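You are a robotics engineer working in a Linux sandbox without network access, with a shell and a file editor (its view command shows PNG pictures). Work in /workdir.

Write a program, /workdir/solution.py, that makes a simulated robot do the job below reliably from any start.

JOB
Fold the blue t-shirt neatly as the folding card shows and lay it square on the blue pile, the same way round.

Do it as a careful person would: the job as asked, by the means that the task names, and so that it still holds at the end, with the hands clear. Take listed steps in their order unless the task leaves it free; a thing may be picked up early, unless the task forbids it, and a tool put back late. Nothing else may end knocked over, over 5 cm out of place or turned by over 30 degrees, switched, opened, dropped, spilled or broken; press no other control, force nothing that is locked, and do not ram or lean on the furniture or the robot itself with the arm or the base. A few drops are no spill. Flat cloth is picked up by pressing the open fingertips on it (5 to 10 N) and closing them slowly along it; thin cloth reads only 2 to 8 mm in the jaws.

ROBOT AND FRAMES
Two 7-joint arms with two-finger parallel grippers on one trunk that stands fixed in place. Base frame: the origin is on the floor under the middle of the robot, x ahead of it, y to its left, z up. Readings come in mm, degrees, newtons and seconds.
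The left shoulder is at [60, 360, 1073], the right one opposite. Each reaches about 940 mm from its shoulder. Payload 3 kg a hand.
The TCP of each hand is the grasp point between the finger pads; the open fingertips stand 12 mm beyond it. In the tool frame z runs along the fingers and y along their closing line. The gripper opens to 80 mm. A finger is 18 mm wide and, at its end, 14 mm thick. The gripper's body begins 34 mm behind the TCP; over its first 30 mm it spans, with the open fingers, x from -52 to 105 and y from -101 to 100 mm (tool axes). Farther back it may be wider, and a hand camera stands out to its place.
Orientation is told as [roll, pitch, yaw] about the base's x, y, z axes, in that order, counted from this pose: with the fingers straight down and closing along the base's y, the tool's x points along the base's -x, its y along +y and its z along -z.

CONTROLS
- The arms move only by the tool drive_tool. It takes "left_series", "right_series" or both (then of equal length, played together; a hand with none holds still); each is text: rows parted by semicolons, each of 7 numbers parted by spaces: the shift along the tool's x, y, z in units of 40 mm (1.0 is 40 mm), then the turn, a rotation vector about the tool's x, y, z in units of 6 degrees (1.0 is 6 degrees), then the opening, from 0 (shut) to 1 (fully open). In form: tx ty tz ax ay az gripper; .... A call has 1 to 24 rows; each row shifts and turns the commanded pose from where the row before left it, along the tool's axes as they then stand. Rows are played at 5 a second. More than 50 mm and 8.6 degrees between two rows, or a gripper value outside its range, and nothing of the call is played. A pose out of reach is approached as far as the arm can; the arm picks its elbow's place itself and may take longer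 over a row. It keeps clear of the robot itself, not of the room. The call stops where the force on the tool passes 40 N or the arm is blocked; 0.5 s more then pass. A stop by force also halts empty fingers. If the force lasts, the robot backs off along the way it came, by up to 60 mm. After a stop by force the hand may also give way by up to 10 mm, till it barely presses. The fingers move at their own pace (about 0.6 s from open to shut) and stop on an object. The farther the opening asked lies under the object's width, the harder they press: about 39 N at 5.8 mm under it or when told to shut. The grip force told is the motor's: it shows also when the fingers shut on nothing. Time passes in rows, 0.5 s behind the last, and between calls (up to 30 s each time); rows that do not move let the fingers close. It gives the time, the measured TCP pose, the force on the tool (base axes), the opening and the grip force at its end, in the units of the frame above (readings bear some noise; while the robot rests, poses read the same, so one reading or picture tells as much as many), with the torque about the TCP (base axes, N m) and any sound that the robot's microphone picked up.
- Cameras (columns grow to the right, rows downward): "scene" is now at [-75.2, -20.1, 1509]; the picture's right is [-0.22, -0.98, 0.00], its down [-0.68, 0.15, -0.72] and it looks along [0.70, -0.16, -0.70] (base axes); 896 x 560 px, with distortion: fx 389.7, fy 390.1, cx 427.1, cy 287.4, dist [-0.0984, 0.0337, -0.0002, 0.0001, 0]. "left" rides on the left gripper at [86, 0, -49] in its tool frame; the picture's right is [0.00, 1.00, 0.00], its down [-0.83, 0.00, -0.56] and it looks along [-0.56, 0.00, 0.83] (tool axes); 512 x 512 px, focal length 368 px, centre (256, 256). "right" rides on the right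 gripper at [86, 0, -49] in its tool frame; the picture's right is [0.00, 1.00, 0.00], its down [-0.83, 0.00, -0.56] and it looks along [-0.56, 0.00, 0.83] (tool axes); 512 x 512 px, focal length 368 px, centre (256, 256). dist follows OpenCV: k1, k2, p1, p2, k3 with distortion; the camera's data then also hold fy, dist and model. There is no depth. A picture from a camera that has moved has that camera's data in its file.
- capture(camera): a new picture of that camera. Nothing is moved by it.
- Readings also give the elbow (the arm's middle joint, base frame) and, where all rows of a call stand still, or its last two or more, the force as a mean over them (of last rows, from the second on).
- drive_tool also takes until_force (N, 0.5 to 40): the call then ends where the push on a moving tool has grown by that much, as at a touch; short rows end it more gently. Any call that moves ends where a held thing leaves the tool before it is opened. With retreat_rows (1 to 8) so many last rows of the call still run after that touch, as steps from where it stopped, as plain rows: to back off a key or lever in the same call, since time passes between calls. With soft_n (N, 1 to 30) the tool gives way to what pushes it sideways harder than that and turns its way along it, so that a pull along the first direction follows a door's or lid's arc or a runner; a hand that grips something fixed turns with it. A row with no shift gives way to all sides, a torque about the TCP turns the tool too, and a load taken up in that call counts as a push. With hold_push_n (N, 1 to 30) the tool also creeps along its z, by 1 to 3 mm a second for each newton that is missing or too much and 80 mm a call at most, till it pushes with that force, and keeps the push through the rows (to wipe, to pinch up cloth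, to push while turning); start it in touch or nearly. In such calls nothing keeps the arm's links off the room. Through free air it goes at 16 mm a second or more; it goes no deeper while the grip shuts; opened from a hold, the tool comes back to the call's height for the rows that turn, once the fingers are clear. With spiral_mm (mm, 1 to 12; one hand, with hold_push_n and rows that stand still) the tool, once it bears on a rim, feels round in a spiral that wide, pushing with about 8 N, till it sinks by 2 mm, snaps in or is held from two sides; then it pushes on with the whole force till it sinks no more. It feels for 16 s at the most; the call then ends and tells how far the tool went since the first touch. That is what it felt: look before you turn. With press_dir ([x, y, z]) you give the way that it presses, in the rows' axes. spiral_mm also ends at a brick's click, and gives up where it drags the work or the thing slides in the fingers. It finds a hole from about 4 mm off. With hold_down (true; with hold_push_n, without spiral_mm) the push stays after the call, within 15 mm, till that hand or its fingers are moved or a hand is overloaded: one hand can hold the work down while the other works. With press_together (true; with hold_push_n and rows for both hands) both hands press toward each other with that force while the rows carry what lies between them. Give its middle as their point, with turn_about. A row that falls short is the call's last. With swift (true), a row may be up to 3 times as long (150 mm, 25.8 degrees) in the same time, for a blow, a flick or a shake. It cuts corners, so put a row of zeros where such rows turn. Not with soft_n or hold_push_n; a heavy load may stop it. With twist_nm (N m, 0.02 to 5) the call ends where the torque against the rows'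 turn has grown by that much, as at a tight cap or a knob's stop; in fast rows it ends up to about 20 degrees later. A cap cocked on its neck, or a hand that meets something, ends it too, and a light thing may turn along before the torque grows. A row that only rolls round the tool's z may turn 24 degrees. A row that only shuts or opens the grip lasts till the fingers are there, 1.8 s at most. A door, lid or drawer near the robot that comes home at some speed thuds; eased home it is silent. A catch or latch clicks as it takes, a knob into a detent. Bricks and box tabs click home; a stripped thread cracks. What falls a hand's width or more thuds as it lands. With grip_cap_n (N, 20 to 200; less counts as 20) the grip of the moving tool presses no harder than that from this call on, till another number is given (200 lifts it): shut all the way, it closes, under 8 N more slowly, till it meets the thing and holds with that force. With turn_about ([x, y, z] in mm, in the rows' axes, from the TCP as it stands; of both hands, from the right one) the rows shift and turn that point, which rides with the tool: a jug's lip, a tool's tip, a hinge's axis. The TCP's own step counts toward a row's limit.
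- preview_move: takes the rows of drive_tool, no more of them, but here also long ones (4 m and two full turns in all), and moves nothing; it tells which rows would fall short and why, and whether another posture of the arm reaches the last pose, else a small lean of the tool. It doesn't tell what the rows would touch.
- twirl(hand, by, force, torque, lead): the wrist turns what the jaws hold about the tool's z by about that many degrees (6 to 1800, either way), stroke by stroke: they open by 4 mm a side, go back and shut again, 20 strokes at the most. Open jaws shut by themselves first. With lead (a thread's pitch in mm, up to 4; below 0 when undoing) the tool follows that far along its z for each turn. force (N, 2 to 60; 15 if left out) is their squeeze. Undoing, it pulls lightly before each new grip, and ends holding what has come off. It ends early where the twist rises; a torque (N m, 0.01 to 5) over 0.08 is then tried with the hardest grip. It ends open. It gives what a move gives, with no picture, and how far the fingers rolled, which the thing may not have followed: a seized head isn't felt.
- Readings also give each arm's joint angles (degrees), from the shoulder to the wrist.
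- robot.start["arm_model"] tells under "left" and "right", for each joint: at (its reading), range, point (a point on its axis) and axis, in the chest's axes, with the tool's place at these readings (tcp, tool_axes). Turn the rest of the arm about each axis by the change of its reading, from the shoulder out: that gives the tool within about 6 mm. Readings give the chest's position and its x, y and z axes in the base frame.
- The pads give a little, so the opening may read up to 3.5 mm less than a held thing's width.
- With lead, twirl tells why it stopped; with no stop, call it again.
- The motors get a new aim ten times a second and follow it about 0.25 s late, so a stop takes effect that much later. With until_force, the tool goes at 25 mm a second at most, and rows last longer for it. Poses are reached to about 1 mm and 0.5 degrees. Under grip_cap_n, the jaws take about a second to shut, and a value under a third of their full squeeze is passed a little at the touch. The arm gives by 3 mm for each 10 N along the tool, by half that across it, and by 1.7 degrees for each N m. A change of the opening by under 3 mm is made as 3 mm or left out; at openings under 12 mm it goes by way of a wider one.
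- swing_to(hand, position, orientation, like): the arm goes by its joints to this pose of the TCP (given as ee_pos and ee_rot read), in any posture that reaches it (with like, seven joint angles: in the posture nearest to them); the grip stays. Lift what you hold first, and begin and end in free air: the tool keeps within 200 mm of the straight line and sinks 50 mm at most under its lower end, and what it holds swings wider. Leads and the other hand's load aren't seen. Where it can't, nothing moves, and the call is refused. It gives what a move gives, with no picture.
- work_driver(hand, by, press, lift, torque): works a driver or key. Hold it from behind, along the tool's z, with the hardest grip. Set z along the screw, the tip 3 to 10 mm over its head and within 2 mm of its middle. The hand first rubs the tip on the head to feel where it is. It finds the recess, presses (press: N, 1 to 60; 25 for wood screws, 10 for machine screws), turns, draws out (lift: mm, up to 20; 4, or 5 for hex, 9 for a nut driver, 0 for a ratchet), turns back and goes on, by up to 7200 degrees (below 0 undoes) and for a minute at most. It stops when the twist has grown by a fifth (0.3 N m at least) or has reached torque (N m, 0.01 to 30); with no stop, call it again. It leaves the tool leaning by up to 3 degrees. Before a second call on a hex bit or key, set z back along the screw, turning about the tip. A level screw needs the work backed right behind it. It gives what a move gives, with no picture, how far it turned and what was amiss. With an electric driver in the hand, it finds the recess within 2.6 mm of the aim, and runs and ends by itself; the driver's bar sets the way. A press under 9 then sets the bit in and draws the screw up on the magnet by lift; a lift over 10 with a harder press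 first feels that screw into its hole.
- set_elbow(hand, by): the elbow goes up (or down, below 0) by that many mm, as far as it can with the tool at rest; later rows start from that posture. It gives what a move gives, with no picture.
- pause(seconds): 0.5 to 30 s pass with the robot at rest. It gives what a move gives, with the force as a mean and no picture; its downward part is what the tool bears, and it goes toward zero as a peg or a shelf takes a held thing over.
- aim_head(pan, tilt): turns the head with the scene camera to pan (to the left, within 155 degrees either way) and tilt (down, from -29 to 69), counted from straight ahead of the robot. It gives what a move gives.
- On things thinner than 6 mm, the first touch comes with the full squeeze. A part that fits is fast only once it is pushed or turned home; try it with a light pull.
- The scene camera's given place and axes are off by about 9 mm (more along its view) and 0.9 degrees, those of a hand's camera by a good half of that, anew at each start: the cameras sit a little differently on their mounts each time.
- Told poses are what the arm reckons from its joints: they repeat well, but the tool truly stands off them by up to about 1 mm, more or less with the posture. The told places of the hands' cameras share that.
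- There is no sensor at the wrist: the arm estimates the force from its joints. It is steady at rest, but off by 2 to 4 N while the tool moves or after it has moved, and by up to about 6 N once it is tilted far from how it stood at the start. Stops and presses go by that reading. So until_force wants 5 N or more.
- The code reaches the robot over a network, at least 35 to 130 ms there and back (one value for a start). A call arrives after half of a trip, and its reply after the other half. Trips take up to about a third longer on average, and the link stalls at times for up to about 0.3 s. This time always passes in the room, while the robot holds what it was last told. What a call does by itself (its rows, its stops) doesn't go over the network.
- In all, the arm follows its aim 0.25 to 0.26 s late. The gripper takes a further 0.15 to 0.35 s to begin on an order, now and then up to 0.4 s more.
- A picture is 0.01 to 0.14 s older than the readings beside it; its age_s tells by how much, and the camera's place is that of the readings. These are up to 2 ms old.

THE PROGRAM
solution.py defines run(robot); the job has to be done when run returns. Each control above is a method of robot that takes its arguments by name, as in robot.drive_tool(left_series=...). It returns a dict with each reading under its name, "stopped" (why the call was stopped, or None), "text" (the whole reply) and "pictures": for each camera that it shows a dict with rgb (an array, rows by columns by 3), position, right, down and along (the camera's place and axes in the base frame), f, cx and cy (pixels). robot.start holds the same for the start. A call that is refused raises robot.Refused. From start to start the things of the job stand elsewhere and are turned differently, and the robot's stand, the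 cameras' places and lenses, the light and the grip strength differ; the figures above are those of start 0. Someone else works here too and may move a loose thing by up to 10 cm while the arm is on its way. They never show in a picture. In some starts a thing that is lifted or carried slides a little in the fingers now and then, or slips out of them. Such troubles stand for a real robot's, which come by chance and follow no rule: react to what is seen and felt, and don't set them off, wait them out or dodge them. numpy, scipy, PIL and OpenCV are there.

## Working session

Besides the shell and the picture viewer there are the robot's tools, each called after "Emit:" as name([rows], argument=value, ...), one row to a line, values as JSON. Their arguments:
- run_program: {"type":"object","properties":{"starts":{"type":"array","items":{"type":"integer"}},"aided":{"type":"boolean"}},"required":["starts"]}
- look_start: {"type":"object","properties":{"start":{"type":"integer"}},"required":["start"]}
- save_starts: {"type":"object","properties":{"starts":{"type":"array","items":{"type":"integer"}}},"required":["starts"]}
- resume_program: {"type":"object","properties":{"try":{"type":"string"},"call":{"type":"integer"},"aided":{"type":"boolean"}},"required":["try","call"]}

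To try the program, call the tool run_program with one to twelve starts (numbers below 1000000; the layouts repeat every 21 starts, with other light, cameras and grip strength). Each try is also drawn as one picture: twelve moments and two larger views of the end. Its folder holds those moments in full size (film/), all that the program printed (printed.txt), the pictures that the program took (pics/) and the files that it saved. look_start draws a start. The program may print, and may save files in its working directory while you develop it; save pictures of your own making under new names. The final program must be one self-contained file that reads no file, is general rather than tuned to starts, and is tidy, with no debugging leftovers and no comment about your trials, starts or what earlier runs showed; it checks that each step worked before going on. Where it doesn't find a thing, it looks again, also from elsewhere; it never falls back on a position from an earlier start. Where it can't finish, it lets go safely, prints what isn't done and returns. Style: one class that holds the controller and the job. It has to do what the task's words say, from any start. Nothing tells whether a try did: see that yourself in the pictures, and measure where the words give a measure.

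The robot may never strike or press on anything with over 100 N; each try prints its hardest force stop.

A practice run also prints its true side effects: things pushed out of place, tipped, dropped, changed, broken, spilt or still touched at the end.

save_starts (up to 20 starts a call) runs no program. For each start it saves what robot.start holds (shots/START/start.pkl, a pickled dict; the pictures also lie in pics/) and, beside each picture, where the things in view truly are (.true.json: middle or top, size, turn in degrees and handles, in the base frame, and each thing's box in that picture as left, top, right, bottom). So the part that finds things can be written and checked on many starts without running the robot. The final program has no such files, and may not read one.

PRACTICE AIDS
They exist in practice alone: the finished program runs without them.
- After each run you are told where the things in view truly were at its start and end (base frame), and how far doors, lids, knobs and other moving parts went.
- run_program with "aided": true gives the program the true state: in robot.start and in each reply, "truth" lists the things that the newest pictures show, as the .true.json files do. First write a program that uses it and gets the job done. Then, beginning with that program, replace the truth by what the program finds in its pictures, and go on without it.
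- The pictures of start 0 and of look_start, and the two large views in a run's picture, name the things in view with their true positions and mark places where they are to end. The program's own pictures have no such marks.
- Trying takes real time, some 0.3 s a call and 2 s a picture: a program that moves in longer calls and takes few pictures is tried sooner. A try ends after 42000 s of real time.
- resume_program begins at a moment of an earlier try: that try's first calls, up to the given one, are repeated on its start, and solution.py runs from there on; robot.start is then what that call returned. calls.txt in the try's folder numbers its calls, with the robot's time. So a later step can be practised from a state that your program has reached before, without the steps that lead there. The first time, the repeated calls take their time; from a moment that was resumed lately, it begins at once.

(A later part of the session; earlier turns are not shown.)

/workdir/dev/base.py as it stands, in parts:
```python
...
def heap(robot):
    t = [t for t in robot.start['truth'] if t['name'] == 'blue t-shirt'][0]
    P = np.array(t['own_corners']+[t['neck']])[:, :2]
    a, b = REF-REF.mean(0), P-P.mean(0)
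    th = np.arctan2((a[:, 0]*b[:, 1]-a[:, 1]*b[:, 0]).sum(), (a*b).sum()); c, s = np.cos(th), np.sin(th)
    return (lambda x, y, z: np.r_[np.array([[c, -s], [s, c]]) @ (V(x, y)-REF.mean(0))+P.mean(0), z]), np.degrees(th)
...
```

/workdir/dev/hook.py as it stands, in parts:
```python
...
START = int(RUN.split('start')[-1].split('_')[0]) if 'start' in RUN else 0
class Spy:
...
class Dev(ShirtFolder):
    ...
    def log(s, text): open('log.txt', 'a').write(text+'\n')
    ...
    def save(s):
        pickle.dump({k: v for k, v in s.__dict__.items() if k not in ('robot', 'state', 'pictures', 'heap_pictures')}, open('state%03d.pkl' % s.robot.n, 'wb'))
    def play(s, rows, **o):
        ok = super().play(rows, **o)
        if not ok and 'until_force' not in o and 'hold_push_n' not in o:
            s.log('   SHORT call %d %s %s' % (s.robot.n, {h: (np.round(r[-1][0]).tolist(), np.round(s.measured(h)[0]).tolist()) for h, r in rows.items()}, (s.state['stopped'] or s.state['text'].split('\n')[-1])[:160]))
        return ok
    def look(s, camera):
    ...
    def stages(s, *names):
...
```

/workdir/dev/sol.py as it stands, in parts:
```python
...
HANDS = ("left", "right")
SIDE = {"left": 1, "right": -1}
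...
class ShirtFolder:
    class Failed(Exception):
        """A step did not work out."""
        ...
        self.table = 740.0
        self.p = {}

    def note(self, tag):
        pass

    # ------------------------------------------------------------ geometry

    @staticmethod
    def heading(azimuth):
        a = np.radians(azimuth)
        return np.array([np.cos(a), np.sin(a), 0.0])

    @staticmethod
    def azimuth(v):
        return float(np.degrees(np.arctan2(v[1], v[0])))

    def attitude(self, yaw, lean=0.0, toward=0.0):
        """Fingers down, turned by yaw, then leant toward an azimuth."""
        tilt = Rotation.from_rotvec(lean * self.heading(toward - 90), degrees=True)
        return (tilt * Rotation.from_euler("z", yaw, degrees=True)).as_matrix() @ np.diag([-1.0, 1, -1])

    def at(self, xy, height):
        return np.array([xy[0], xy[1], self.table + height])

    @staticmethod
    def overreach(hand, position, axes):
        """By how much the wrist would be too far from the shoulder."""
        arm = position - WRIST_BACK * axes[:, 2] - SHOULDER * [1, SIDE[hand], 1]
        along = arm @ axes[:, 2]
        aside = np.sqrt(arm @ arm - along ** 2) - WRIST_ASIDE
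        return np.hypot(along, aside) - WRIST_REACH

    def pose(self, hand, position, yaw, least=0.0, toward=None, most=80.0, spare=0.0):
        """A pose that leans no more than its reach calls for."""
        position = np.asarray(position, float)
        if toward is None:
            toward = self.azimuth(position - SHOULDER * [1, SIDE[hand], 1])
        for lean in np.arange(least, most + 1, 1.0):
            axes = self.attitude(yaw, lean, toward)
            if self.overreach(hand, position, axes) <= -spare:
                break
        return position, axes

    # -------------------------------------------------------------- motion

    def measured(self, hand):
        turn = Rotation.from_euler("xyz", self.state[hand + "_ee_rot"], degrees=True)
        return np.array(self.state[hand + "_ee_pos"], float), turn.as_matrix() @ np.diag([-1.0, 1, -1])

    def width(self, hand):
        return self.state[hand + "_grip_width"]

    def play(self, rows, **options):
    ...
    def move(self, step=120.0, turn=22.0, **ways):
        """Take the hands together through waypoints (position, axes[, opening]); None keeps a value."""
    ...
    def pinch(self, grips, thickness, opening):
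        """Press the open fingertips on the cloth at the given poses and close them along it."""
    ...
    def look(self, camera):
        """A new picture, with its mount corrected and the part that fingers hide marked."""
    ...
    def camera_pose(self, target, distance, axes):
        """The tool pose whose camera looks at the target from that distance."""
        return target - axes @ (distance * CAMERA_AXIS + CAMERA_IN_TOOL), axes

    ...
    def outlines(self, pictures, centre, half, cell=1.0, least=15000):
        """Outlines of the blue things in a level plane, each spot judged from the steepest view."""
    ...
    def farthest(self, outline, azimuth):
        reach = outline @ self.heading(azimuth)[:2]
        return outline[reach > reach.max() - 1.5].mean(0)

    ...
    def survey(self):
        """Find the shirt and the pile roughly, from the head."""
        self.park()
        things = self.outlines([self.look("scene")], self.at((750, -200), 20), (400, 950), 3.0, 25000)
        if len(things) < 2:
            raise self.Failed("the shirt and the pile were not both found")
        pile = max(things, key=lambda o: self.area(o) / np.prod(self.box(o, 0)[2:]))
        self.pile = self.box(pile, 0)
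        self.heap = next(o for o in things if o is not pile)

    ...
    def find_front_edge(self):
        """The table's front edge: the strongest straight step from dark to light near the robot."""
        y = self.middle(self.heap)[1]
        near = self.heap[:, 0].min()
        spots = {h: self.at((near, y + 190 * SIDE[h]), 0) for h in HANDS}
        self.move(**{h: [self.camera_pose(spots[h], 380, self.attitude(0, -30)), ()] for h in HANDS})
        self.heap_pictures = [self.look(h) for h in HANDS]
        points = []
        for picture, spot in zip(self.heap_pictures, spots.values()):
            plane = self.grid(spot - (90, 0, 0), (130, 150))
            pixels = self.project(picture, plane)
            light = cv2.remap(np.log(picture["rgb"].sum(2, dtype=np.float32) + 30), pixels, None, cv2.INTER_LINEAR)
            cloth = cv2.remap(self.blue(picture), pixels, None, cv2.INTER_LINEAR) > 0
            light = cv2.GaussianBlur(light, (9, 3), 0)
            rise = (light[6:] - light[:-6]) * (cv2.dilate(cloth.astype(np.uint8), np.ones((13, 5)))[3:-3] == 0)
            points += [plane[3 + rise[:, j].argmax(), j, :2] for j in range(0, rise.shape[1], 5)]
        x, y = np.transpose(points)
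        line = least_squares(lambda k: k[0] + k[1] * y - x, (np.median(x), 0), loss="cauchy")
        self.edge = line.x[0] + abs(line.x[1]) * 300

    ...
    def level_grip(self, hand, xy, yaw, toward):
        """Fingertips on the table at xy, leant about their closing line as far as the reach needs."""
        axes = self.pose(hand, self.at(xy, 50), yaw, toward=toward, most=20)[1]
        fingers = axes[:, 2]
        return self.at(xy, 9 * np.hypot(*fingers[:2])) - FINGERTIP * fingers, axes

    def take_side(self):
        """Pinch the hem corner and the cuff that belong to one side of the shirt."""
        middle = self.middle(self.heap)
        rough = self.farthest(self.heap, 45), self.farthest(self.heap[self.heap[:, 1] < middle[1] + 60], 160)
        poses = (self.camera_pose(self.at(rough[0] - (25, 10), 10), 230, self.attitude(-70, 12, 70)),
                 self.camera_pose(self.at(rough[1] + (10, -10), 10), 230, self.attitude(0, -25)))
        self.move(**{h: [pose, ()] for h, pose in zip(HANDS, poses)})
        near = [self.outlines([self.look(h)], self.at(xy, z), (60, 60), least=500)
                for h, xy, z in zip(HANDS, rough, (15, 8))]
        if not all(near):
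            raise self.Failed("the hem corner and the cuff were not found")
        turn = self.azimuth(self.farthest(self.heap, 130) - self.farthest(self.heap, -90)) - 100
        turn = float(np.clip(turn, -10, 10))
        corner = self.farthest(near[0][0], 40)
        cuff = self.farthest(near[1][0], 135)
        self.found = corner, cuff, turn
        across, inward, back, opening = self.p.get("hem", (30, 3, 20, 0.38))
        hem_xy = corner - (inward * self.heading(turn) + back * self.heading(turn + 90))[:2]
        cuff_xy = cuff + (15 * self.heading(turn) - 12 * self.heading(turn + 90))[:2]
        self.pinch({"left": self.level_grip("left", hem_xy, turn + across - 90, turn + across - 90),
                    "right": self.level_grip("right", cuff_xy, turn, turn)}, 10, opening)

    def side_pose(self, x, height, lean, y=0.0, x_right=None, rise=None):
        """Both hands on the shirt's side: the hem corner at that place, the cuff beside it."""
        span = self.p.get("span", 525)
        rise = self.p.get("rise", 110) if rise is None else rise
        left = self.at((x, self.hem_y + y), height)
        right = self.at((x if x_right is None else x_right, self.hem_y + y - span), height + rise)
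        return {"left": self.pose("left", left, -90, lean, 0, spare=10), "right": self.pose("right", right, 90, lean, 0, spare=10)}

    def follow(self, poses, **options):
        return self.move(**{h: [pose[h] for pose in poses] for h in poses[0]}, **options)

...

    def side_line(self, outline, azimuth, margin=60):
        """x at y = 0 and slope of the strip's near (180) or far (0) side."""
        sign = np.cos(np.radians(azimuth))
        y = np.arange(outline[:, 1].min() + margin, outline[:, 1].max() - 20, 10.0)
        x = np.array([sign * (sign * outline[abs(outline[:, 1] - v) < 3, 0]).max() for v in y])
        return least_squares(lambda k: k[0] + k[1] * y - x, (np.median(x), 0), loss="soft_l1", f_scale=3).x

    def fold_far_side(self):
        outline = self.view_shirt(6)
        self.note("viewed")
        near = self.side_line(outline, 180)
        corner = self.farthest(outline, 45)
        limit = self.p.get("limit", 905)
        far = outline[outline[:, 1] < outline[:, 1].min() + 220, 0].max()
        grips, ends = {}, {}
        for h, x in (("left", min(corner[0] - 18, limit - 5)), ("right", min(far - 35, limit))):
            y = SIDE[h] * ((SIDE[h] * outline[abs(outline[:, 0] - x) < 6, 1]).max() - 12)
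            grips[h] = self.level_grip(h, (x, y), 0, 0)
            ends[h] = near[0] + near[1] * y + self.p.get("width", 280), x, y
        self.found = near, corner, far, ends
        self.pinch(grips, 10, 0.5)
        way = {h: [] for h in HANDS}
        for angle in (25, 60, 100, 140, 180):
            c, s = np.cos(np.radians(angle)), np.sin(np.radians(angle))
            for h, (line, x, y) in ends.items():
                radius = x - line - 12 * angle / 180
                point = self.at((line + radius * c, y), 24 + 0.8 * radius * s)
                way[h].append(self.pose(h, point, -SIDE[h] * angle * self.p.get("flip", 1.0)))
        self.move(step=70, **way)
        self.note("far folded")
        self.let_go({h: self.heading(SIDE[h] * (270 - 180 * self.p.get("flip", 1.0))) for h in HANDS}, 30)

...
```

View /workdir/pics/a.jpg

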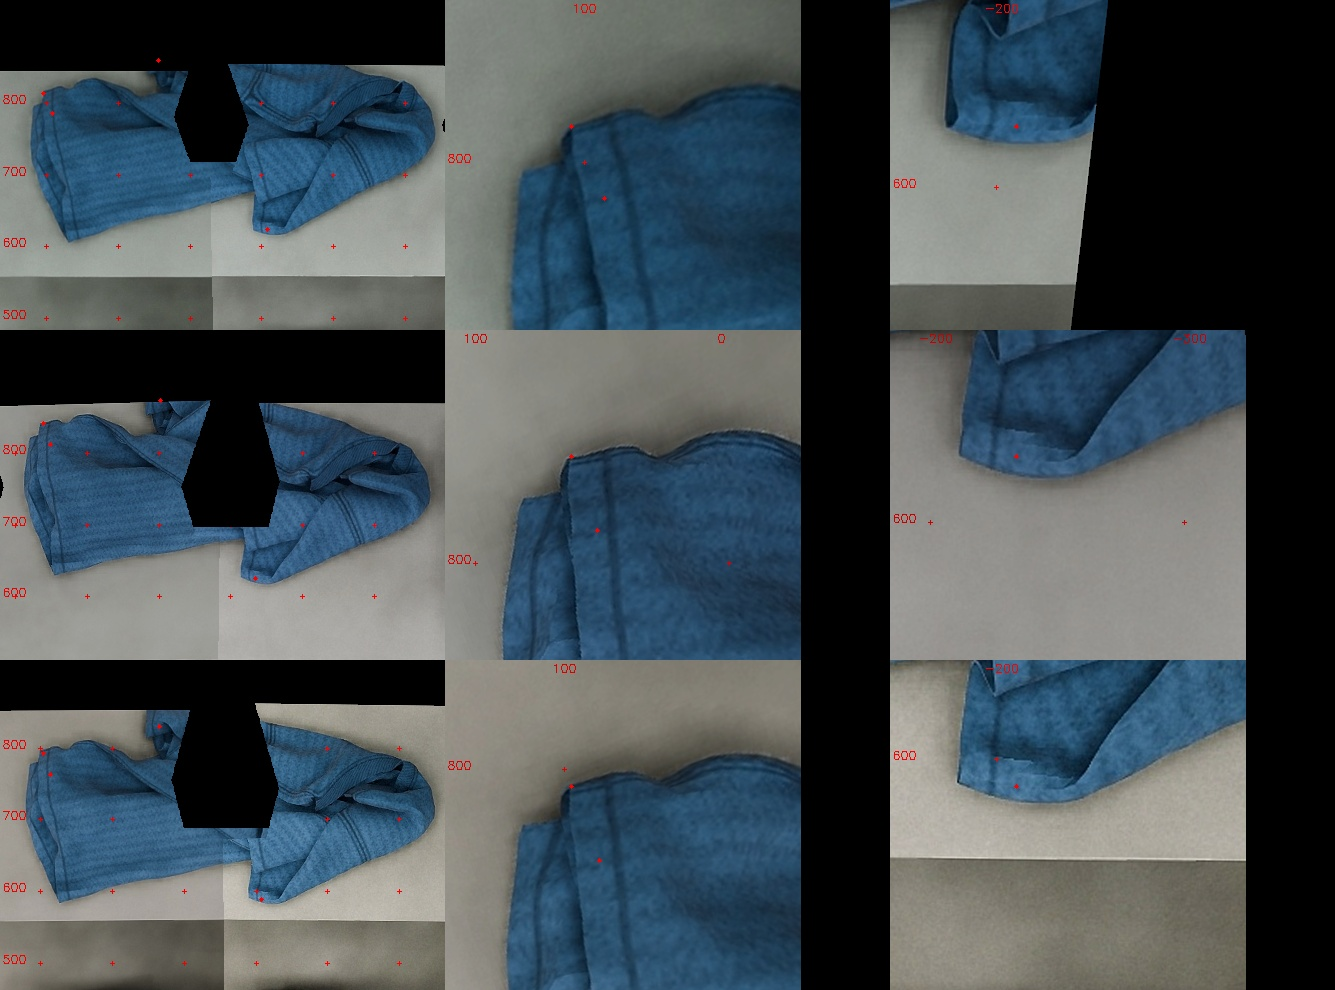

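```bash
cd /workdir; python - <<'E'
s=open('dev/sol.py').read()
a=s.index('    def take_side(self):'); b=s.index('    def side_pose(')
s=s[:a]+'''    @staticmethod
    def profile(outline, azimuth, step=5.0):
        """Points along the near (180) or far (0) side of an outline, from right to left."""
        sign = np.cos(np.radians(azimuth))
        y = np.arange(outline[:, 1].min() + step, outline[:, 1].max() - step, step)
        return np.array([(sign * (sign * outline[abs(outline[:, 1] - v) <= 3, 0]).max(), v) for v in y])

    @staticmethod
    def line(points):
        """x at y = 0 and the slope of the line that most of the points lie on."""
        x, y = np.transpose(points)
        return least_squares(lambda k: k[0] + k[1] * y - x, np.polyfit(y, x, 1)[::-1], loss="cauchy", f_scale=3).x

    def take_side(self):
        """Pinch the hem corner and the cuff that belong to one side of the shirt."""
        near = self.profile(self.heap, 180)
        near = near[near[:, 1] < near[-1, 1] - 110]
        notch = np.argmax(near[4:, 0] - near[:-4, 0])
        turn = -np.degrees(np.arctan(self.line(near[notch + 6:])[1]))
        rough = self.farthest(self.heap[self.heap[:, 1] > near[-1, 1]], turn + 12), near[notch] + (0, 8)
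        poses = (self.camera_pose(self.at(rough[0] - (25, 10), 10), 230, self.attitude(-70, 12, 70)),
                 self.camera_pose(self.at(rough[1] + (10, -10), 10), 230, self.attitude(0, -25)))
        self.move(**{h: [pose, ()] for h, pose in zip(HANDS, poses)})
        close = [self.outlines([self.look(h)], self.at(xy, z), (45, 45), least=500)
                 for h, xy, z in zip(HANDS, rough, (15, 10))]
        if not all(close):
            raise self.Failed("the hem corner and the cuff were not found")
        corner = self.farthest(close[0][0], turn + 12)
        cuff = self.farthest(close[1][0], turn + 135)
        self.found = corner, cuff, turn, rough
        across, inward, back, opening = self.p.get("hem", (30, 9, 22, 0.38))
        hem_xy = corner - (inward * self.heading(turn) + back * self.heading(turn + 90))[:2]
        cuff_xy = cuff + (9 * self.heading(turn) - 17 * self.heading(turn + 90))[:2]
        yaw = turn - 15
        self.pinch({"left": self.level_grip("left", hem_xy, yaw + across - 90, yaw + across - 90),
                    "right": self.level_grip("right", cuff_xy, yaw, yaw)}, 10, opening)

'''+s[b:]
s=s.replace('''        self.heap_pictures = [self.look(h) for h in HANDS]
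        points = []
        for picture, spot in zip(self.heap_pictures, spots.values()):''','''        pictures = [self.look(h) for h in HANDS]
        self.heap = self.outlines([*pictures, self.overview], self.at((near + 130, y), 12), (220, 340))[0]
        points = []
        for picture, spot in zip(pictures, spots.values()):''')
s=s.replace('''        things = self.outlines([self.look("scene")], self.at''','''        self.overview = self.look("scene")
        things = self.outlines([self.overview], self.at''')
s=s.replace('''        x, y = np.transpose(points)
        line = least_squares(lambda k: k[0] + k[1] * y - x, (np.median(x), 0), loss="cauchy")
        self.edge = line.x[0] + abs(line.x[1]) * 300''','''        x, slope = self.line(points)
        self.edge = x + abs(slope) * 300''')
a=s.index('    def side_line('); b=s.index('    def fold_far_side(')
s=s[:a]+'''    def side_line(self, outline, azimuth):
        return self.line(self.profile(outline, azimuth)[12:-3])

'''+s[b:]
open('dev/sol.py','w').write(s)
h=open('dev/hook.py').read()
h=h.replace("'heap_pictures')","'overview')").replace("(s.state['stopped'] or s.state['text'].split('\\n')[-1])[:160]","' | '.join(l for l in s.state['text'].split('\\n') if 'row' in l or 'short' in l)[:300]")
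open('dev/hook.py','w').write(h)
E
grep -n SHORT dev/hook.py
cat > dev/r2.py <<'E'
def run(robot):
    s = Dev(Spy(robot)); s.shots=('hem up',)
    def dry():
        s.table += 100; y=200
        V=[dict(el=-200),dict(el=-400),dict(rl=18),dict(rl=18,el=-200),dict(ly=-180),dict(ly=-180,rl=18),dict(ly=-180,rl=18,el=-200),
           dict(apart=25),dict(apart=25,rl=18),dict(ry=45,rl=20,ly=-45,ll=20),dict(ry=45,rl=20,ly=-135),dict(ry=35,rl=20,el=-200,apart=20)][START%12]
        s.log(str(V)); g=V.get
        s.move(left=((650,400,1100),s.attitude(g('ly',0)/2)),right=((600,-200,1100),s.attitude(0)))
        xs={'right':s.edge+20,'left':s.edge+235}
        A={'right':s.attitude(g('ry',0),g('rl',0),g('ry',0)),'left':s.attitude(g('ly',0),g('ll',0),g('ly',0))}
        s.move(left=(s.at((xs['left'],y),100),A['left'],.6))
        if g('el'): s.state.update(s.robot.set_elbow(hand='left',by=g('el')))
        s.log('elbow %s %s'%(s.state['left_elbow'],s.state['left_joint angles']))
        s.move(**{h: [(s.at((xs[h],y),60),A[h],.6),(s.at((xs[h],y),15),)] for h in HANDS}); s.note('hem up')
        def P(h,y,z,t=1):
            ax=A[h]
            if g('apart'): ax=Rotation.from_rotvec((-SIDE[h]*g('apart')*t,0,0),degrees=True).as_matrix()@ax
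            p=s.at((xs[h],y),z)
            for k in range(60):
                if s.overreach(h,p,ax)<-3: break
                ax=Rotation.from_rotvec((-SIDE[h],0,0),degrees=True).as_matrix()@ax
            return p,ax
        top=230
        s.follow([{h: P(h,y,z,t) for h in HANDS} for z,t in ((60,.5),(150,1),(top,1))], step=70); s.note('top')
        path = ((0.35, 0.8 * top), (0.7, 0.45 * top), (0.93, 70), (1.0, 32)); end=-110
        s.follow([{h: P(h,y + (end - y) * t,z) for h in HANDS} for t, z in path], step=70); s.note('hem folded')
        s.log('elbow %s %s'%(s.state['left_elbow'],s.state['right_elbow']))
    def nopinch(grips,*a):
        s.log(str({h:g[0] for h,g in grips.items()}))
    s.dry=dry; s.pinch=nopinch; s.save=lambda:0
    s.stages('survey','calibrate','find_front_edge','take_side','dry')
E
cat dev/sol.py dev/hook.py dev/r2.py > solution.py; python -c "import solution"
```

```text
34:            s.log('   SHORT call %d %s %s' % (s.robot.n, {h: (np.round(r[-1][0]).tolist(), np.round(s.measured(h)[0]).tolist()) for h, r in rows.items()}, ' | '.join(l for l in s.state['text'].split('\n') if 'row' in l or 'short' in l)[:300]))
```

Emit:
run_program(starts=[0,1,2,3,4,5,6,7,8,9,10,11], aided=true)

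```text
start 0: the program ran to its end; ended at 32 s after 30 calls; force stops 0; side effects: none; picture: runs/013_start0/film.png
truly, at the start (base frame, mm): blue t-shirt middle [755.0, -169.0, 755.0], its own corners (two of the hem, then the upper outer ends) [[814.0, 105.0, 755.0], [786.0, 92.0, 742.0], [859.0, -56.0, 771.0], [624.0, -208.0, 751.0]], the middle of its top edge [786.0, -319.0, 747.0], 32% lying open
truly, at the end (base frame, mm): blue t-shirt middle [755.0, -169.0, 755.0], its own corners (two of the hem, then the upper outer ends) [[814.0, 105.0, 755.0], [786.0, 92.0, 742.0], [859.0, -56.0, 771.0], [624.0, -208.0, 751.0]], the middle of its top edge [786.0, -319.0, 747.0], 32% lying open

start 1: the program ran to its end; ended at 33 s after 30 calls; force stops 0; side effects: none; picture: runs/013_start1/film.png
truly, at the start (base frame, mm): blue t-shirt middle [750.0, -189.0, 755.0], its own corners (two of the hem, then the upper outer ends) [[829.0, 80.0, 755.0], [800.0, 69.0, 742.0], [863.0, -84.0, 771.0], [617.0, -219.0, 751.0]], the middle of its top edge [770.0, -341.0, 747.0], 32% lying open
truly, at the end (base frame, mm): blue t-shirt middle [750.0, -189.0, 755.0], its own corners (two of the hem, then the upper outer ends) [[829.0, 80.0, 755.0], [800.0, 69.0, 742.0], [863.0, -84.0, 771.0], [617.0, -219.0, 751.0]], the middle of its top edge [770.0, -341.0, 747.0], 32% lying open

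start 2: the program ran to its end; ended at 28 s after 29 calls; force stops 0; side effects: none; picture: runs/013_start2/film.png
truly, at the start (base frame, mm): blue t-shirt middle [661.0, -207.0, 755.0], its own corners (two of the hem, then the upper outer ends) [[732.0, 64.0, 755.0], [703.0, 53.0, 742.0], [770.0, -99.0, 771.0], [528.0, -241.0, 751.0]], the middle of its top edge [685.0, -358.0, 747.0], 32% lying open
truly, at the end (base frame, mm): blue t-shirt middle [661.0, -207.0, 755.0], its own corners (two of the hem, then the upper outer ends) [[732.0, 64.0, 755.0], [703.0, 53.0, 742.0], [770.0, -99.0, 771.0], [528.0, -241.0, 751.0]], the middle of its top edge [685.0, -358.0, 747.0], 32% lying open

start 3: the program ran to its end; ended at 39 s after 30 calls; force stops 0; side effects: none; picture: runs/013_start3/film.png
truly, at the start (base frame, mm): blue t-shirt middle [777.0, -188.0, 755.0], its own corners (two of the hem, then the upper outer ends) [[853.0, 82.0, 755.0], [824.0, 71.0, 742.0], [888.0, -82.0, 771.0], [644.0, -219.0, 751.0]], the middle of its top edge [799.0, -340.0, 747.0], 32% lying open
truly, at the end (base frame, mm): blue t-shirt middle [777.0, -188.0, 755.0], its own corners (two of the hem, then the upper outer ends) [[853.0, 82.0, 755.0], [824.0, 71.0, 742.0], [888.0, -82.0, 771.0], [644.0, -219.0, 751.0]], the middle of its top edge [799.0, -340.0, 747.0], 32% lying open

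start 4: the program ran to its end; ended at 31 s after 29 calls; force stops 0; side effects: none; picture: runs/013_start4/film.png
truly, at the start (base frame, mm): blue t-shirt middle [745.0, -171.0, 755.0], its own corners (two of the hem, then the upper outer ends) [[781.0, 108.0, 755.0], [754.0, 93.0, 742.0], [840.0, -49.0, 771.0], [618.0, -220.0, 751.0]], the middle of its top edge [788.0, -317.0, 747.0], 32% lying open
truly, at the end (base frame, mm): blue t-shirt middle [745.0, -171.0, 755.0], its own corners (two of the hem, then the upper outer ends) [[781.0, 108.0, 755.0], [754.0, 93.0, 742.0], [840.0, -49.0, 771.0], [618.0, -220.0, 751.0]], the middle of its top edge [788.0, -317.0, 747.0], 32% lying open

start 5: the program ran to its end; ended at 32 s after 29 calls; force stops 0; side effects: none; picture: runs/013_start5/film.png
truly, at the start (base frame, mm): blue t-shirt middle [717.0, -244.0, 755.0], its own corners (two of the hem, then the upper outer ends) [[774.0, 31.0, 755.0], [746.0, 18.0, 742.0], [821.0, -130.0, 771.0], [587.0, -285.0, 751.0]], the middle of its top edge [749.0, -394.0, 747.0], 32% lying open
truly, at the end (base frame, mm): blue t-shirt middle [717.0, -244.0, 755.0], its own corners (two of the hem, then the upper outer ends) [[774.0, 31.0, 755.0], [746.0, 18.0, 742.0], [821.0, -130.0, 771.0], [587.0, -285.0, 751.0]], the middle of its top edge [749.0, -394.0, 747.0], 32% lying open

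start 6: the program ran to its end; ended at 32 s after 30 calls; force stops 0; side effects: none; picture: runs/013_start6/film.png
truly, at the start (base frame, mm): blue t-shirt middle [779.0, -184.0, 755.0], its own corners (two of the hem, then the upper outer ends) [[844.0, 89.0, 755.0], [815.0, 77.0, 742.0], [885.0, -73.0, 771.0], [647.0, -221.0, 751.0]], the middle of its top edge [806.0, -335.0, 747.0], 32% lying open
truly, at the end (base frame, mm): blue t-shirt middle [779.0, -184.0, 755.0], its own corners (two of the hem, then the upper outer ends) [[844.0, 89.0, 755.0], [815.0, 77.0, 742.0], [885.0, -73.0, 771.0], [647.0, -221.0, 751.0]], the middle of its top edge [806.0, -335.0, 747.0], 32% lying open

start 7: the program ran to its end; ended at 29 s after 29 calls; force stops 0; side effects: none; picture: runs/013_start7/film.png
truly, at the start (base frame, mm): blue t-shirt middle [676.0, -253.0, 755.0], its own corners (two of the hem, then the upper outer ends) [[750.0, 17.0, 755.0], [721.0, 6.0, 742.0], [786.0, -146.0, 771.0], [543.0, -285.0, 751.0]], the middle of its top edge [698.0, -404.0, 747.0], 32% lying open
truly, at the end (base frame, mm): blue t-shirt middle [676.0, -253.0, 755.0], its own corners (two of the hem, then the upper outer ends) [[750.0, 17.0, 755.0], [721.0, 6.0, 742.0], [786.0, -146.0, 771.0], [543.0, -285.0, 751.0]], the middle of its top edge [698.0, -404.0, 747.0], 32% lying open

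start 8: the program ran to its end; ended at 29 s after 29 calls; force stops 0; side effects: none; picture: runs/013_start8/film.png
truly, at the start (base frame, mm): blue t-shirt middle [745.0, -171.0, 755.0], its own corners (two of the hem, then the upper outer ends) [[782.0, 107.0, 755.0], [755.0, 92.0, 742.0], [840.0, -50.0, 771.0], [618.0, -221.0, 751.0]], the middle of its top edge [788.0, -318.0, 747.0], 32% lying open
truly, at the end (base frame, mm): blue t-shirt middle [745.0, -171.0, 755.0], its own corners (two of the hem, then the upper outer ends) [[782.0, 107.0, 755.0], [755.0, 92.0, 742.0], [840.0, -50.0, 771.0], [618.0, -221.0, 751.0]], the middle of its top edge [788.0, -318.0, 747.0], 32% lying open

start 9: the program ran to its end; ended at 31 s after 29 calls; force stops 0; side effects: none; picture: runs/013_start9/film.png
truly, at the start (base frame, mm): blue t-shirt middle [729.0, -206.0, 755.0], its own corners (two of the hem, then the upper outer ends) [[778.0, 71.0, 755.0], [750.0, 57.0, 742.0], [829.0, -89.0, 771.0], [599.0, -249.0, 751.0]], the middle of its top edge [765.0, -354.0, 747.0], 32% lying open
truly, at the end (base frame, mm): blue t-shirt middle [729.0, -206.0, 755.0], its own corners (two of the hem, then the upper outer ends) [[778.0, 71.0, 755.0], [750.0, 57.0, 742.0], [829.0, -89.0, 771.0], [599.0, -249.0, 751.0]], the middle of its top edge [765.0, -354.0, 747.0], 32% lying open

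start 10: the program ran to its end; ended at 28 s after 29 calls; force stops 0; side effects: none; picture: runs/013_start10/film.png
truly, at the start (base frame, mm): blue t-shirt middle [760.0, -206.0, 755.0], its own corners (two of the hem, then the upper outer ends) [[842.0, 62.0, 755.0], [813.0, 52.0, 742.0], [874.0, -102.0, 771.0], [626.0, -234.0, 751.0]], the middle of its top edge [778.0, -358.0, 747.0], 32% lying open; folded blue t-shirt middle [710.0, -654.0, 769.0], turned -89.0 degrees; folded blue t-shirt middle [716.0, -662.0, 749.0], turned -91.0 degrees
truly, at the end (base frame, mm): blue t-shirt middle [760.0, -206.0, 755.0], its own corners (two of the hem, then the upper outer ends) [[842.0, 62.0, 755.0], [813.0, 52.0, 742.0], [874.0, -102.0, 771.0], [626.0, -234.0, 751.0]], the middle of its top edge [778.0, -358.0, 747.0], 32% lying open

start 11: the program ran to its end; ended at 34 s after 30 calls; force stops 0; side effects: none; picture: runs/013_start11/film.png
truly, at the start (base frame, mm): blue t-shirt middle [711.0, -231.0, 755.0], its own corners (two of the hem, then the upper outer ends) [[756.0, 47.0, 755.0], [729.0, 32.0, 742.0], [809.0, -112.0, 771.0], [582.0, -276.0, 751.0]], the middle of its top edge [749.0, -378.0, 747.0], 32% lying open
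truly, at the end (base frame, mm): blue t-shirt middle [711.0, -231.0, 755.0], its own corners (two of the hem, then the upper outer ends) [[756.0, 47.0, 755.0], [729.0, 32.0, 742.0], [809.0, -112.0, 771.0], [582.0, -276.0, 751.0]], the middle of its top edge [749.0, -378.0, 747.0], 32% lying open
```

```bash
cd /workdir; for i in 0 1 2 3 4 5 6 7 8 9 10 11; do echo "-- $i"; sed -e 's/ own\[.*//' runs/013_start$i/log.txt | grep -v "== surv\|== calib\|== find\|^pile\|^{'left\|== dry\|== take" | cut -c1-260; done
```

```text
-- 0
   found (([814.6, 102.8]), ([ 623.2, -189.1]), 13.385488945172467, (([815.2, 101.3]), ([ 619. , -196.4])))
{'el': -200}
elbow [325.9, 171.0, 1059.0] [48.9, 98.3, -112.7, 66.3, 107.3, 106.9, -13.2]
   SHORT call 27 {'left': ([795.0, 200.0, 855.0], [794.0, 199.0, 921.0]), 'right': ([580.0, 200.0, 855.0], [592.0, -46.0, 1022.0])} right hand out of reach, approached as far as the arm can: row 2 (row 2: the arm would meet the other arm; short by 51.0 mm and 
28 hem up t26.3 L[794,199,921] w47.9 R[592,-46,1022] w47.9
   SHORT call 29 {'left': ([795.0, 200.0, 1070.0], [795.0, 201.0, 900.0]), 'right': ([580.0, 200.0, 1070.0], [582.0, 142.0, 929.0])} right hand out of reach, approached as far as the arm can: row 4 (row 4: the arm would meet the other arm; short by 66.0 mm and
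29 top t29.7 L[795,201,900] w47.9 R[582,142,929] w47.9
   SHORT call 30 {'left': ([795.0, -110.0, 872.0], [795.0, 144.0, 966.0]), 'right': ([580.0, -110.0, 872.0], [581.0, 108.0, 992.0])} left hand out of reach, approached as far as the arm can: row 2 (row 2: the arm would meet the other arm; short by 22.0 mm and 
30 hem folded t32.2 L[795,144,966] w47.9 R[581,108,992] w47.9
elbow [379.0, 391.1, 1135.0] [251.0, -223.8, 1299.9]
-- 1
   SHORT call 3 {'left': ([732.0, 20.0, 951.0], [716.0, 47.0, 958.0]), 'right': ([732.0, -320.0, 951.0], [732.0, -320.0, 951.0])} left hand out of reach, approached as far as the arm can: row 6 (row 6: the arm is stretched; short by 32.0 mm and 1.0 degrees)
   found (([830.3,  77. ]), ([ 618.6, -197.9]), 9.49723400365769, (([831.8,  74.2]), ([ 614. , -206.3])))
{'el': -400}
elbow [326.1, 171.0, 1068.0] [49.2, 95.8, -109.2, 65.2, 103.7, 105.1, -13.4]
   SHORT call 27 {'left': ([796.0, 200.0, 855.0], [796.0, 200.0, 920.0]), 'right': ([581.0, 200.0, 855.0], [593.0, -55.0, 1027.0])} right hand out of reach, approached as far as the arm can: row 2 (row 2: the arm would meet the other arm; short by 62.0 mm and 
28 hem up t27.1 L[796,200,920] w48.0 R[593,-55,1027] w48.0
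   SHORT call 29 {'left': ([796.0, 200.0, 1070.0], [796.0, 200.0, 904.0]), 'right': ([581.0, 200.0, 1070.0], [586.0, 98.0, 951.0])} right hand out of reach, approached as far as the arm can: row 4 (row 4: the arm would meet the other arm; short by 57.0 mm and 
29 top t30.3 L[796,200,904] w48.0 R[586,98,951] w48.0
   SHORT call 30 {'left': ([796.0, -110.0, 872.0], [796.0, 118.0, 994.0]), 'right': ([581.0, -110.0, 872.0], [581.0, 91.0, 1023.0])} left hand out of reach, approached as far as the arm can: row 3 (row 3: the arm would meet the other arm; short by 40.0 mm and 
30 hem folded t33.0 L[796,118,994] w48.0 R[581,91,1023] w48.0
elbow [377.1, 362.9, 1153.0] [231.0, -223.1, 1315.1]
-- 2
   found (([731.6,  61.9]), ([ 528.7, -220.1]), 11.33875346364172, (([733.2,  60.9]), ([ 526. , -223.4])))
{'rl': 18}
elbow [293.0, 265.8, 1282.3] [28.2, 36.2, -18.9, 87.7, 13.0, 58.4, 5.8]
   SHORT call 26 {'left': ([745.0, 200.0, 855.0], [744.0, 200.0, 899.0]), 'right': ([530.0, 200.0, 855.0], [545.0, 109.0, 946.0])} right hand out of reach, approached as far as the arm can: row 4 (row 4: the arm would meet the other arm; short by 103.0 mm and 
27 hem up t22.4 L[744,200,899] w48.0 R[545,109,946] w48.0
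28 top t25.3 L[745,201,1070] w48.0 R[530,200,1069] w48.0
29 hem folded t28.0 L[745,-109,873] w48.0 R[530,-109,872] w48.0
elbow [365.9, 250.9, 1108.9] [198.9, -290.0, 1359.9]
-- 3
   SHORT call 3 {'left': ([746.0, 25.0, 951.0], [724.0, 64.0, 961.0]), 'right': ([746.0, -315.0, 951.0], [746.0, -316.0, 951.0])} left hand out of reach, approached as far as the arm can: row 6 (row 6: the arm is stretched; short by 48.0 mm and 1.0 degrees)
   SHORT call 21 {'left': ([804.0, 82.0, 895.0], [699.0, 46.0, 985.0]), 'right': ([673.0, -217.0, 896.0], [659.0, -285.0, 964.0])} left hand out of reach, approached as far as the arm can: row 2 (row 2: the arm is stretched; short by 33.0 mm and 11.0 degrees)
   found (([851.4,  81. ]), ([ 645.9, -202.6]), 10.714700461340312, (([853.7,  79.3]), ([ 642., -207.])))
{'rl': 18, 'el': -200}
elbow [305.1, 144.1, 1055.2] [55.2, 98.3, -109.7, 75.3, 103.6, 106.7, -16.5]
   SHORT call 27 {'left': ([769.0, 200.0, 855.0], [769.0, 201.0, 900.0]), 'right': ([554.0, 200.0, 855.0], [566.0, 99.0, 950.0])} right hand out of reach, approached as far as the arm can: row 4 (row 4: the arm would meet the other arm; short by 112.0 mm and 4
28 hem up t32.7 L[769,201,900] w48.0 R[566,99,950] w48.0
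29 top t36.5 L[769,199,1069] w48.0 R[554,200,1071] w48.0
30 hem folded t38.6 L[770,-111,871] w48.0 R[554,-110,872] w48.0
elbow [374.9, 275.0, 1071.1] [209.0, -283.9, 1352.9]
-- 4
   SHORT call 3 {'left': ([737.0, 33.0, 951.0], [722.0, 61.0, 958.0]), 'right': ([737.0, -307.0, 951.0], [737.0, -307.0, 951.0])} left hand out of reach, approached as far as the arm can: row 6 (row 6: the arm is stretched; short by 33.0 mm and 1.0 degrees)
   found (([782. , 104.9]), ([ 615.8, -197.8]), 18.303485345003736, (([785.4, 105.1]), ([ 612. , -200.6])))
{'ly': -180}
elbow [339.0, 313.0, 1236.8] [7.4, 45.4, 7.4, 70.2, -6.1, 65.0, -165.0]
   SHORT call 26 {'left': ([796.0, 200.0, 855.0], [795.0, 199.0, 910.0]), 'right': ([581.0, 200.0, 855.0], [586.0, 95.0, 952.0])} right hand out of reach, approached as far as the arm can: row 3 (row 3: the arm would meet the other arm; short by 5.0 mm and 0.0
27 hem up t25.9 L[795,199,910] w48.0 R[586,95,952] w48.0
   SHORT call 28 {'left': ([796.0, 200.0, 1070.0], [796.0, 201.0, 905.0]), 'right': ([581.0, 200.0, 1070.0], [587.0, 95.0, 952.0])} right hand out of reach, approached as far as the arm can: row 1 (row 1: the arm would meet the other arm; short by 59.0 mm and 
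28 top t27.6 L[796,201,905] w48.0 R[587,95,952] w48.0
   SHORT call 29 {'left': ([796.0, -110.0, 872.0], [796.0, 113.0, 1001.0]), 'right': ([581.0, -110.0, 872.0], [580.0, 92.0, 1024.0])} left hand out of reach, approached as far as the arm can: row 3 (row 3: the arm would meet the other arm; short by 32.0 mm and
29 hem folded t30.6 L[796,113,1001] w48.0 R[580,92,1024] w48.0
elbow [378.9, 360.8, 1142.9] [237.0, -231.2, 1314.9]
-- 5
   found (([774.3,  28.3]), ([ 585.9, -264.1]), 14.579425785960439, (([775.1,  25.4]), ([ 583. , -270.4])))
{'ly': -180, 'rl': 18}
elbow [307.1, 326.0, 1283.8] [4.1, 35.4, 11.0, 87.7, -7.3, 57.5, -162.9]
   SHORT call 26 {'left': ([747.0, 200.0, 855.0], [747.0, 202.0, 900.0]), 'right': ([532.0, 200.0, 855.0], [539.0, 160.0, 920.0])} right hand out of reach, approached as far as the arm can: row 4 (row 4: the arm would meet the other arm; short by 45.0 mm and 2
27 hem up t26.5 L[747,202,900] w48.0 R[539,160,920] w48.0
   SHORT call 28 {'left': ([747.0, 200.0, 1070.0], [748.0, 198.0, 990.0]), 'right': ([532.0, 200.0, 1070.0], [532.0, 200.0, 978.0])} right hand out of reach, approached as far as the arm can: row 3 (row 3: the arm would meet the other arm; short by 13.0 mm and
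28 top t29.1 L[748,198,990] w48.0 R[532,200,978] w48.0
29 hem folded t31.8 L[746,-111,873] w48.0 R[533,-111,872] w48.0
elbow [360.0, 240.2, 1121.1] [186.1, -264.0, 1359.1]
-- 6
   SHORT call 3 {'left': ([739.0, 31.0, 951.0], [722.0, 60.0, 958.0]), 'right': ([739.0, -309.0, 951.0], [738.0, -309.0, 952.0])} left hand out of reach, approached as far as the arm can: row 6 (row 6: the arm is stretched; short by 34.0 mm and 1.0 degrees)
   found (([843.8,  88.9]), ([ 647.9, -199.8]), 12.916276879150313, (([843.7,  88. ]), ([ 643. , -202.7])))
{'ly': -180, 'rl': 18, 'el': -200}
elbow [380.9, 418.1, 1058.0] [-23.6, 98.7, 113.7, 65.2, -108.4, 107.4, -143.0]
28 hem up t28.0 L[797,199,855] w47.9 R[582,200,855] w47.9
29 top t29.6 L[797,200,1070] w47.9 R[582,200,1064] w47.9
30 hem folded t32.4 L[796,-109,872] w47.9 R[582,-108,867] w47.9
elbow [365.0, 255.9, 1023.0] [223.9, -273.1, 1342.0]
-- 7
   found (([749.5,  14.8]), ([ 543.3, -265.1]), 10.902905084658093, (([750.3,  13.5]), ([ 539. , -270.8])))
{'apart': 25}
elbow [292.8, 272.2, 1284.1] [25.7, 35.5, -15.6, 88.1, 10.9, 57.8, 7.1]
   SHORT call 26 {'left': ([744.0, 200.0, 855.0], [744.0, 198.0, 910.0]), 'right': ([529.0, 200.0, 855.0], [553.0, 69.0, 966.0])} right hand out of reach, approached as far as the arm can: row 3 (row 3: the arm would meet the other arm; short by 34.0 mm and 0.
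27 hem up t24.1 L[744,198,910] w48.0 R[553,69,966] w48.0
   SHORT call 28 {'left': ([744.0, 200.0, 1070.0], [744.0, 201.0, 903.0]), 'right': ([529.0, 200.0, 1070.0], [544.0, 118.0, 941.0])} right hand out of reach, approached as far as the arm can: row 2 (row 2: the arm would meet the other arm; short by 43.0 mm and
28 top t26.4 L[744,201,903] w48.0 R[544,118,941] w48.0
29 hem folded t29.4 L[743,-110,873] w48.0 R[529,-108,872] w48.0
elbow [341.2, 210.0, 1147.0] [214.0, -313.1, 1357.0]
-- 8
   SHORT call 3 {'left': ([720.0, 30.0, 951.0], [713.0, 42.0, 955.0]), 'right': ([720.0, -310.0, 951.0], [720.0, -310.0, 952.0])} left hand out of reach, approached as far as the arm can: row 6 (row 6: the arm is stretched; short by 15.0 mm and 0.0 degrees)
   found (([782.6, 104.4]), ([ 614.8, -199.9]), 18.25268568337023, (([780.4, 107. ]), ([ 611. , -205.7])))
{'apart': 25, 'rl': 18}
elbow [332.0, 280.1, 1236.1] [19.5, 45.6, -10.8, 70.3, 8.5, 64.9, 8.2]
27 hem up t24.5 L[795,201,854] w47.9 R[579,200,855] w47.9
28 top t26.1 L[795,200,1070] w47.9 R[580,200,1071] w47.9
29 hem folded t28.9 L[794,-109,872] w47.9 R[580,-110,872] w47.9
elbow [356.9, 243.9, 1002.1] [260.2, -361.0, 1331.2]
-- 9
   found (([777.6,  70. ]), ([ 597.9, -229.4]), 15.714111130556612, (([779.4,  66.8]), ([ 594. , -235.6])))
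{'ry': 45, 'rl': 20, 'ly': -45, 'll': 20}
elbow [275.1, 300.0, 1311.0] [17.9, 28.6, -6.4, 103.6, 25.2, 33.2, -51.7]
27 hem up t26.1 L[745,200,856] w48.0 R[530,200,856] w48.0
28 top t28.7 L[745,200,1071] w48.0 R[530,200,1071] w48.0
29 hem folded t31.0 L[745,-110,873] w48.0 R[530,-111,872] w48.0
elbow [346.2, 232.0, 1162.9] [195.9, -285.0, 1360.0]
-- 10
   SHORT call 3 {'left': ([716.0, 2.0, 951.0], [705.0, 22.0, 956.0]), 'right': ([716.0, -338.0, 951.0], [715.0, -338.0, 950.0])} left hand out of reach, approached as far as the arm can: row 6 (row 6: the arm is stretched; short by 25.0 mm and 1.0 degrees)
   found (([842.6,  59.8]), ([ 627.5, -213.8]), 8.937551379878103, (([843.5,  57.5]), ([ 621., -223.])))
{'ry': 45, 'rl': 20, 'ly': -135}
elbow [294.1, 315.9, 1297.0] [8.5, 32.1, 5.9, 92.5, -4.3, 55.7, -119.5]
27 hem up t24.0 L[729,200,855] w48.1 R[515,199,854] w48.1
28 top t25.7 L[729,200,1071] w48.1 R[515,200,1070] w48.1
29 hem folded t28.5 L[728,-110,872] w48.1 R[514,-109,871] w48.1
elbow [347.0, 218.0, 1138.9] [203.0, -313.0, 1363.0]
-- 11
   SHORT call 3 {'left': ([703.0, -18.0, 951.0], [694.0, 1.0, 955.0]), 'right': ([703.0, -358.0, 951.0], [703.0, -358.0, 951.0])} left hand out of reach, approached as far as the arm can: row 7 (row 7: the arm is stretched; short by 23.0 mm and 1.0 degrees)
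   found (([757.5,  47. ]), ([ 581.8, -255.8]), 16.295893126538953, (([759.2,  48.7]), ([ 578. , -264.1])))
{'ry': 35, 'rl': 20, 'el': -200, 'apart': 20}
elbow [277.9, 116.9, 1089.0] [62.5, 89.5, -99.0, 82.9, 90.8, 99.1, -20.2]
   SHORT call 27 {'left': ([746.0, 200.0, 855.0], [745.0, 202.0, 900.0]), 'right': ([531.0, 200.0, 855.0], [548.0, 103.0, 949.0])} right hand out of reach, approached as far as the arm can: row 4 (row 4: the arm would meet the other arm; short by 110.0 mm and 
28 hem up t29.9 L[745,202,900] w47.9 R[548,103,949] w47.9
   SHORT call 29 {'left': ([746.0, 200.0, 1070.0], [745.0, 199.0, 900.0]), 'right': ([531.0, 200.0, 1070.0], [547.0, 106.0, 947.0])} right hand out of reach, approached as far as the arm can: row 1 (row 1: the arm would meet the other arm; short by 51.0 mm and
29 top t31.6 L[745,199,900] w47.9 R[547,106,947] w47.9
30 hem folded t34.0 L[747,-110,872] w47.9 R[532,-110,873] w47.9
elbow [326.9, 182.1, 1131.0] [263.1, -416.9, 1322.0]
```

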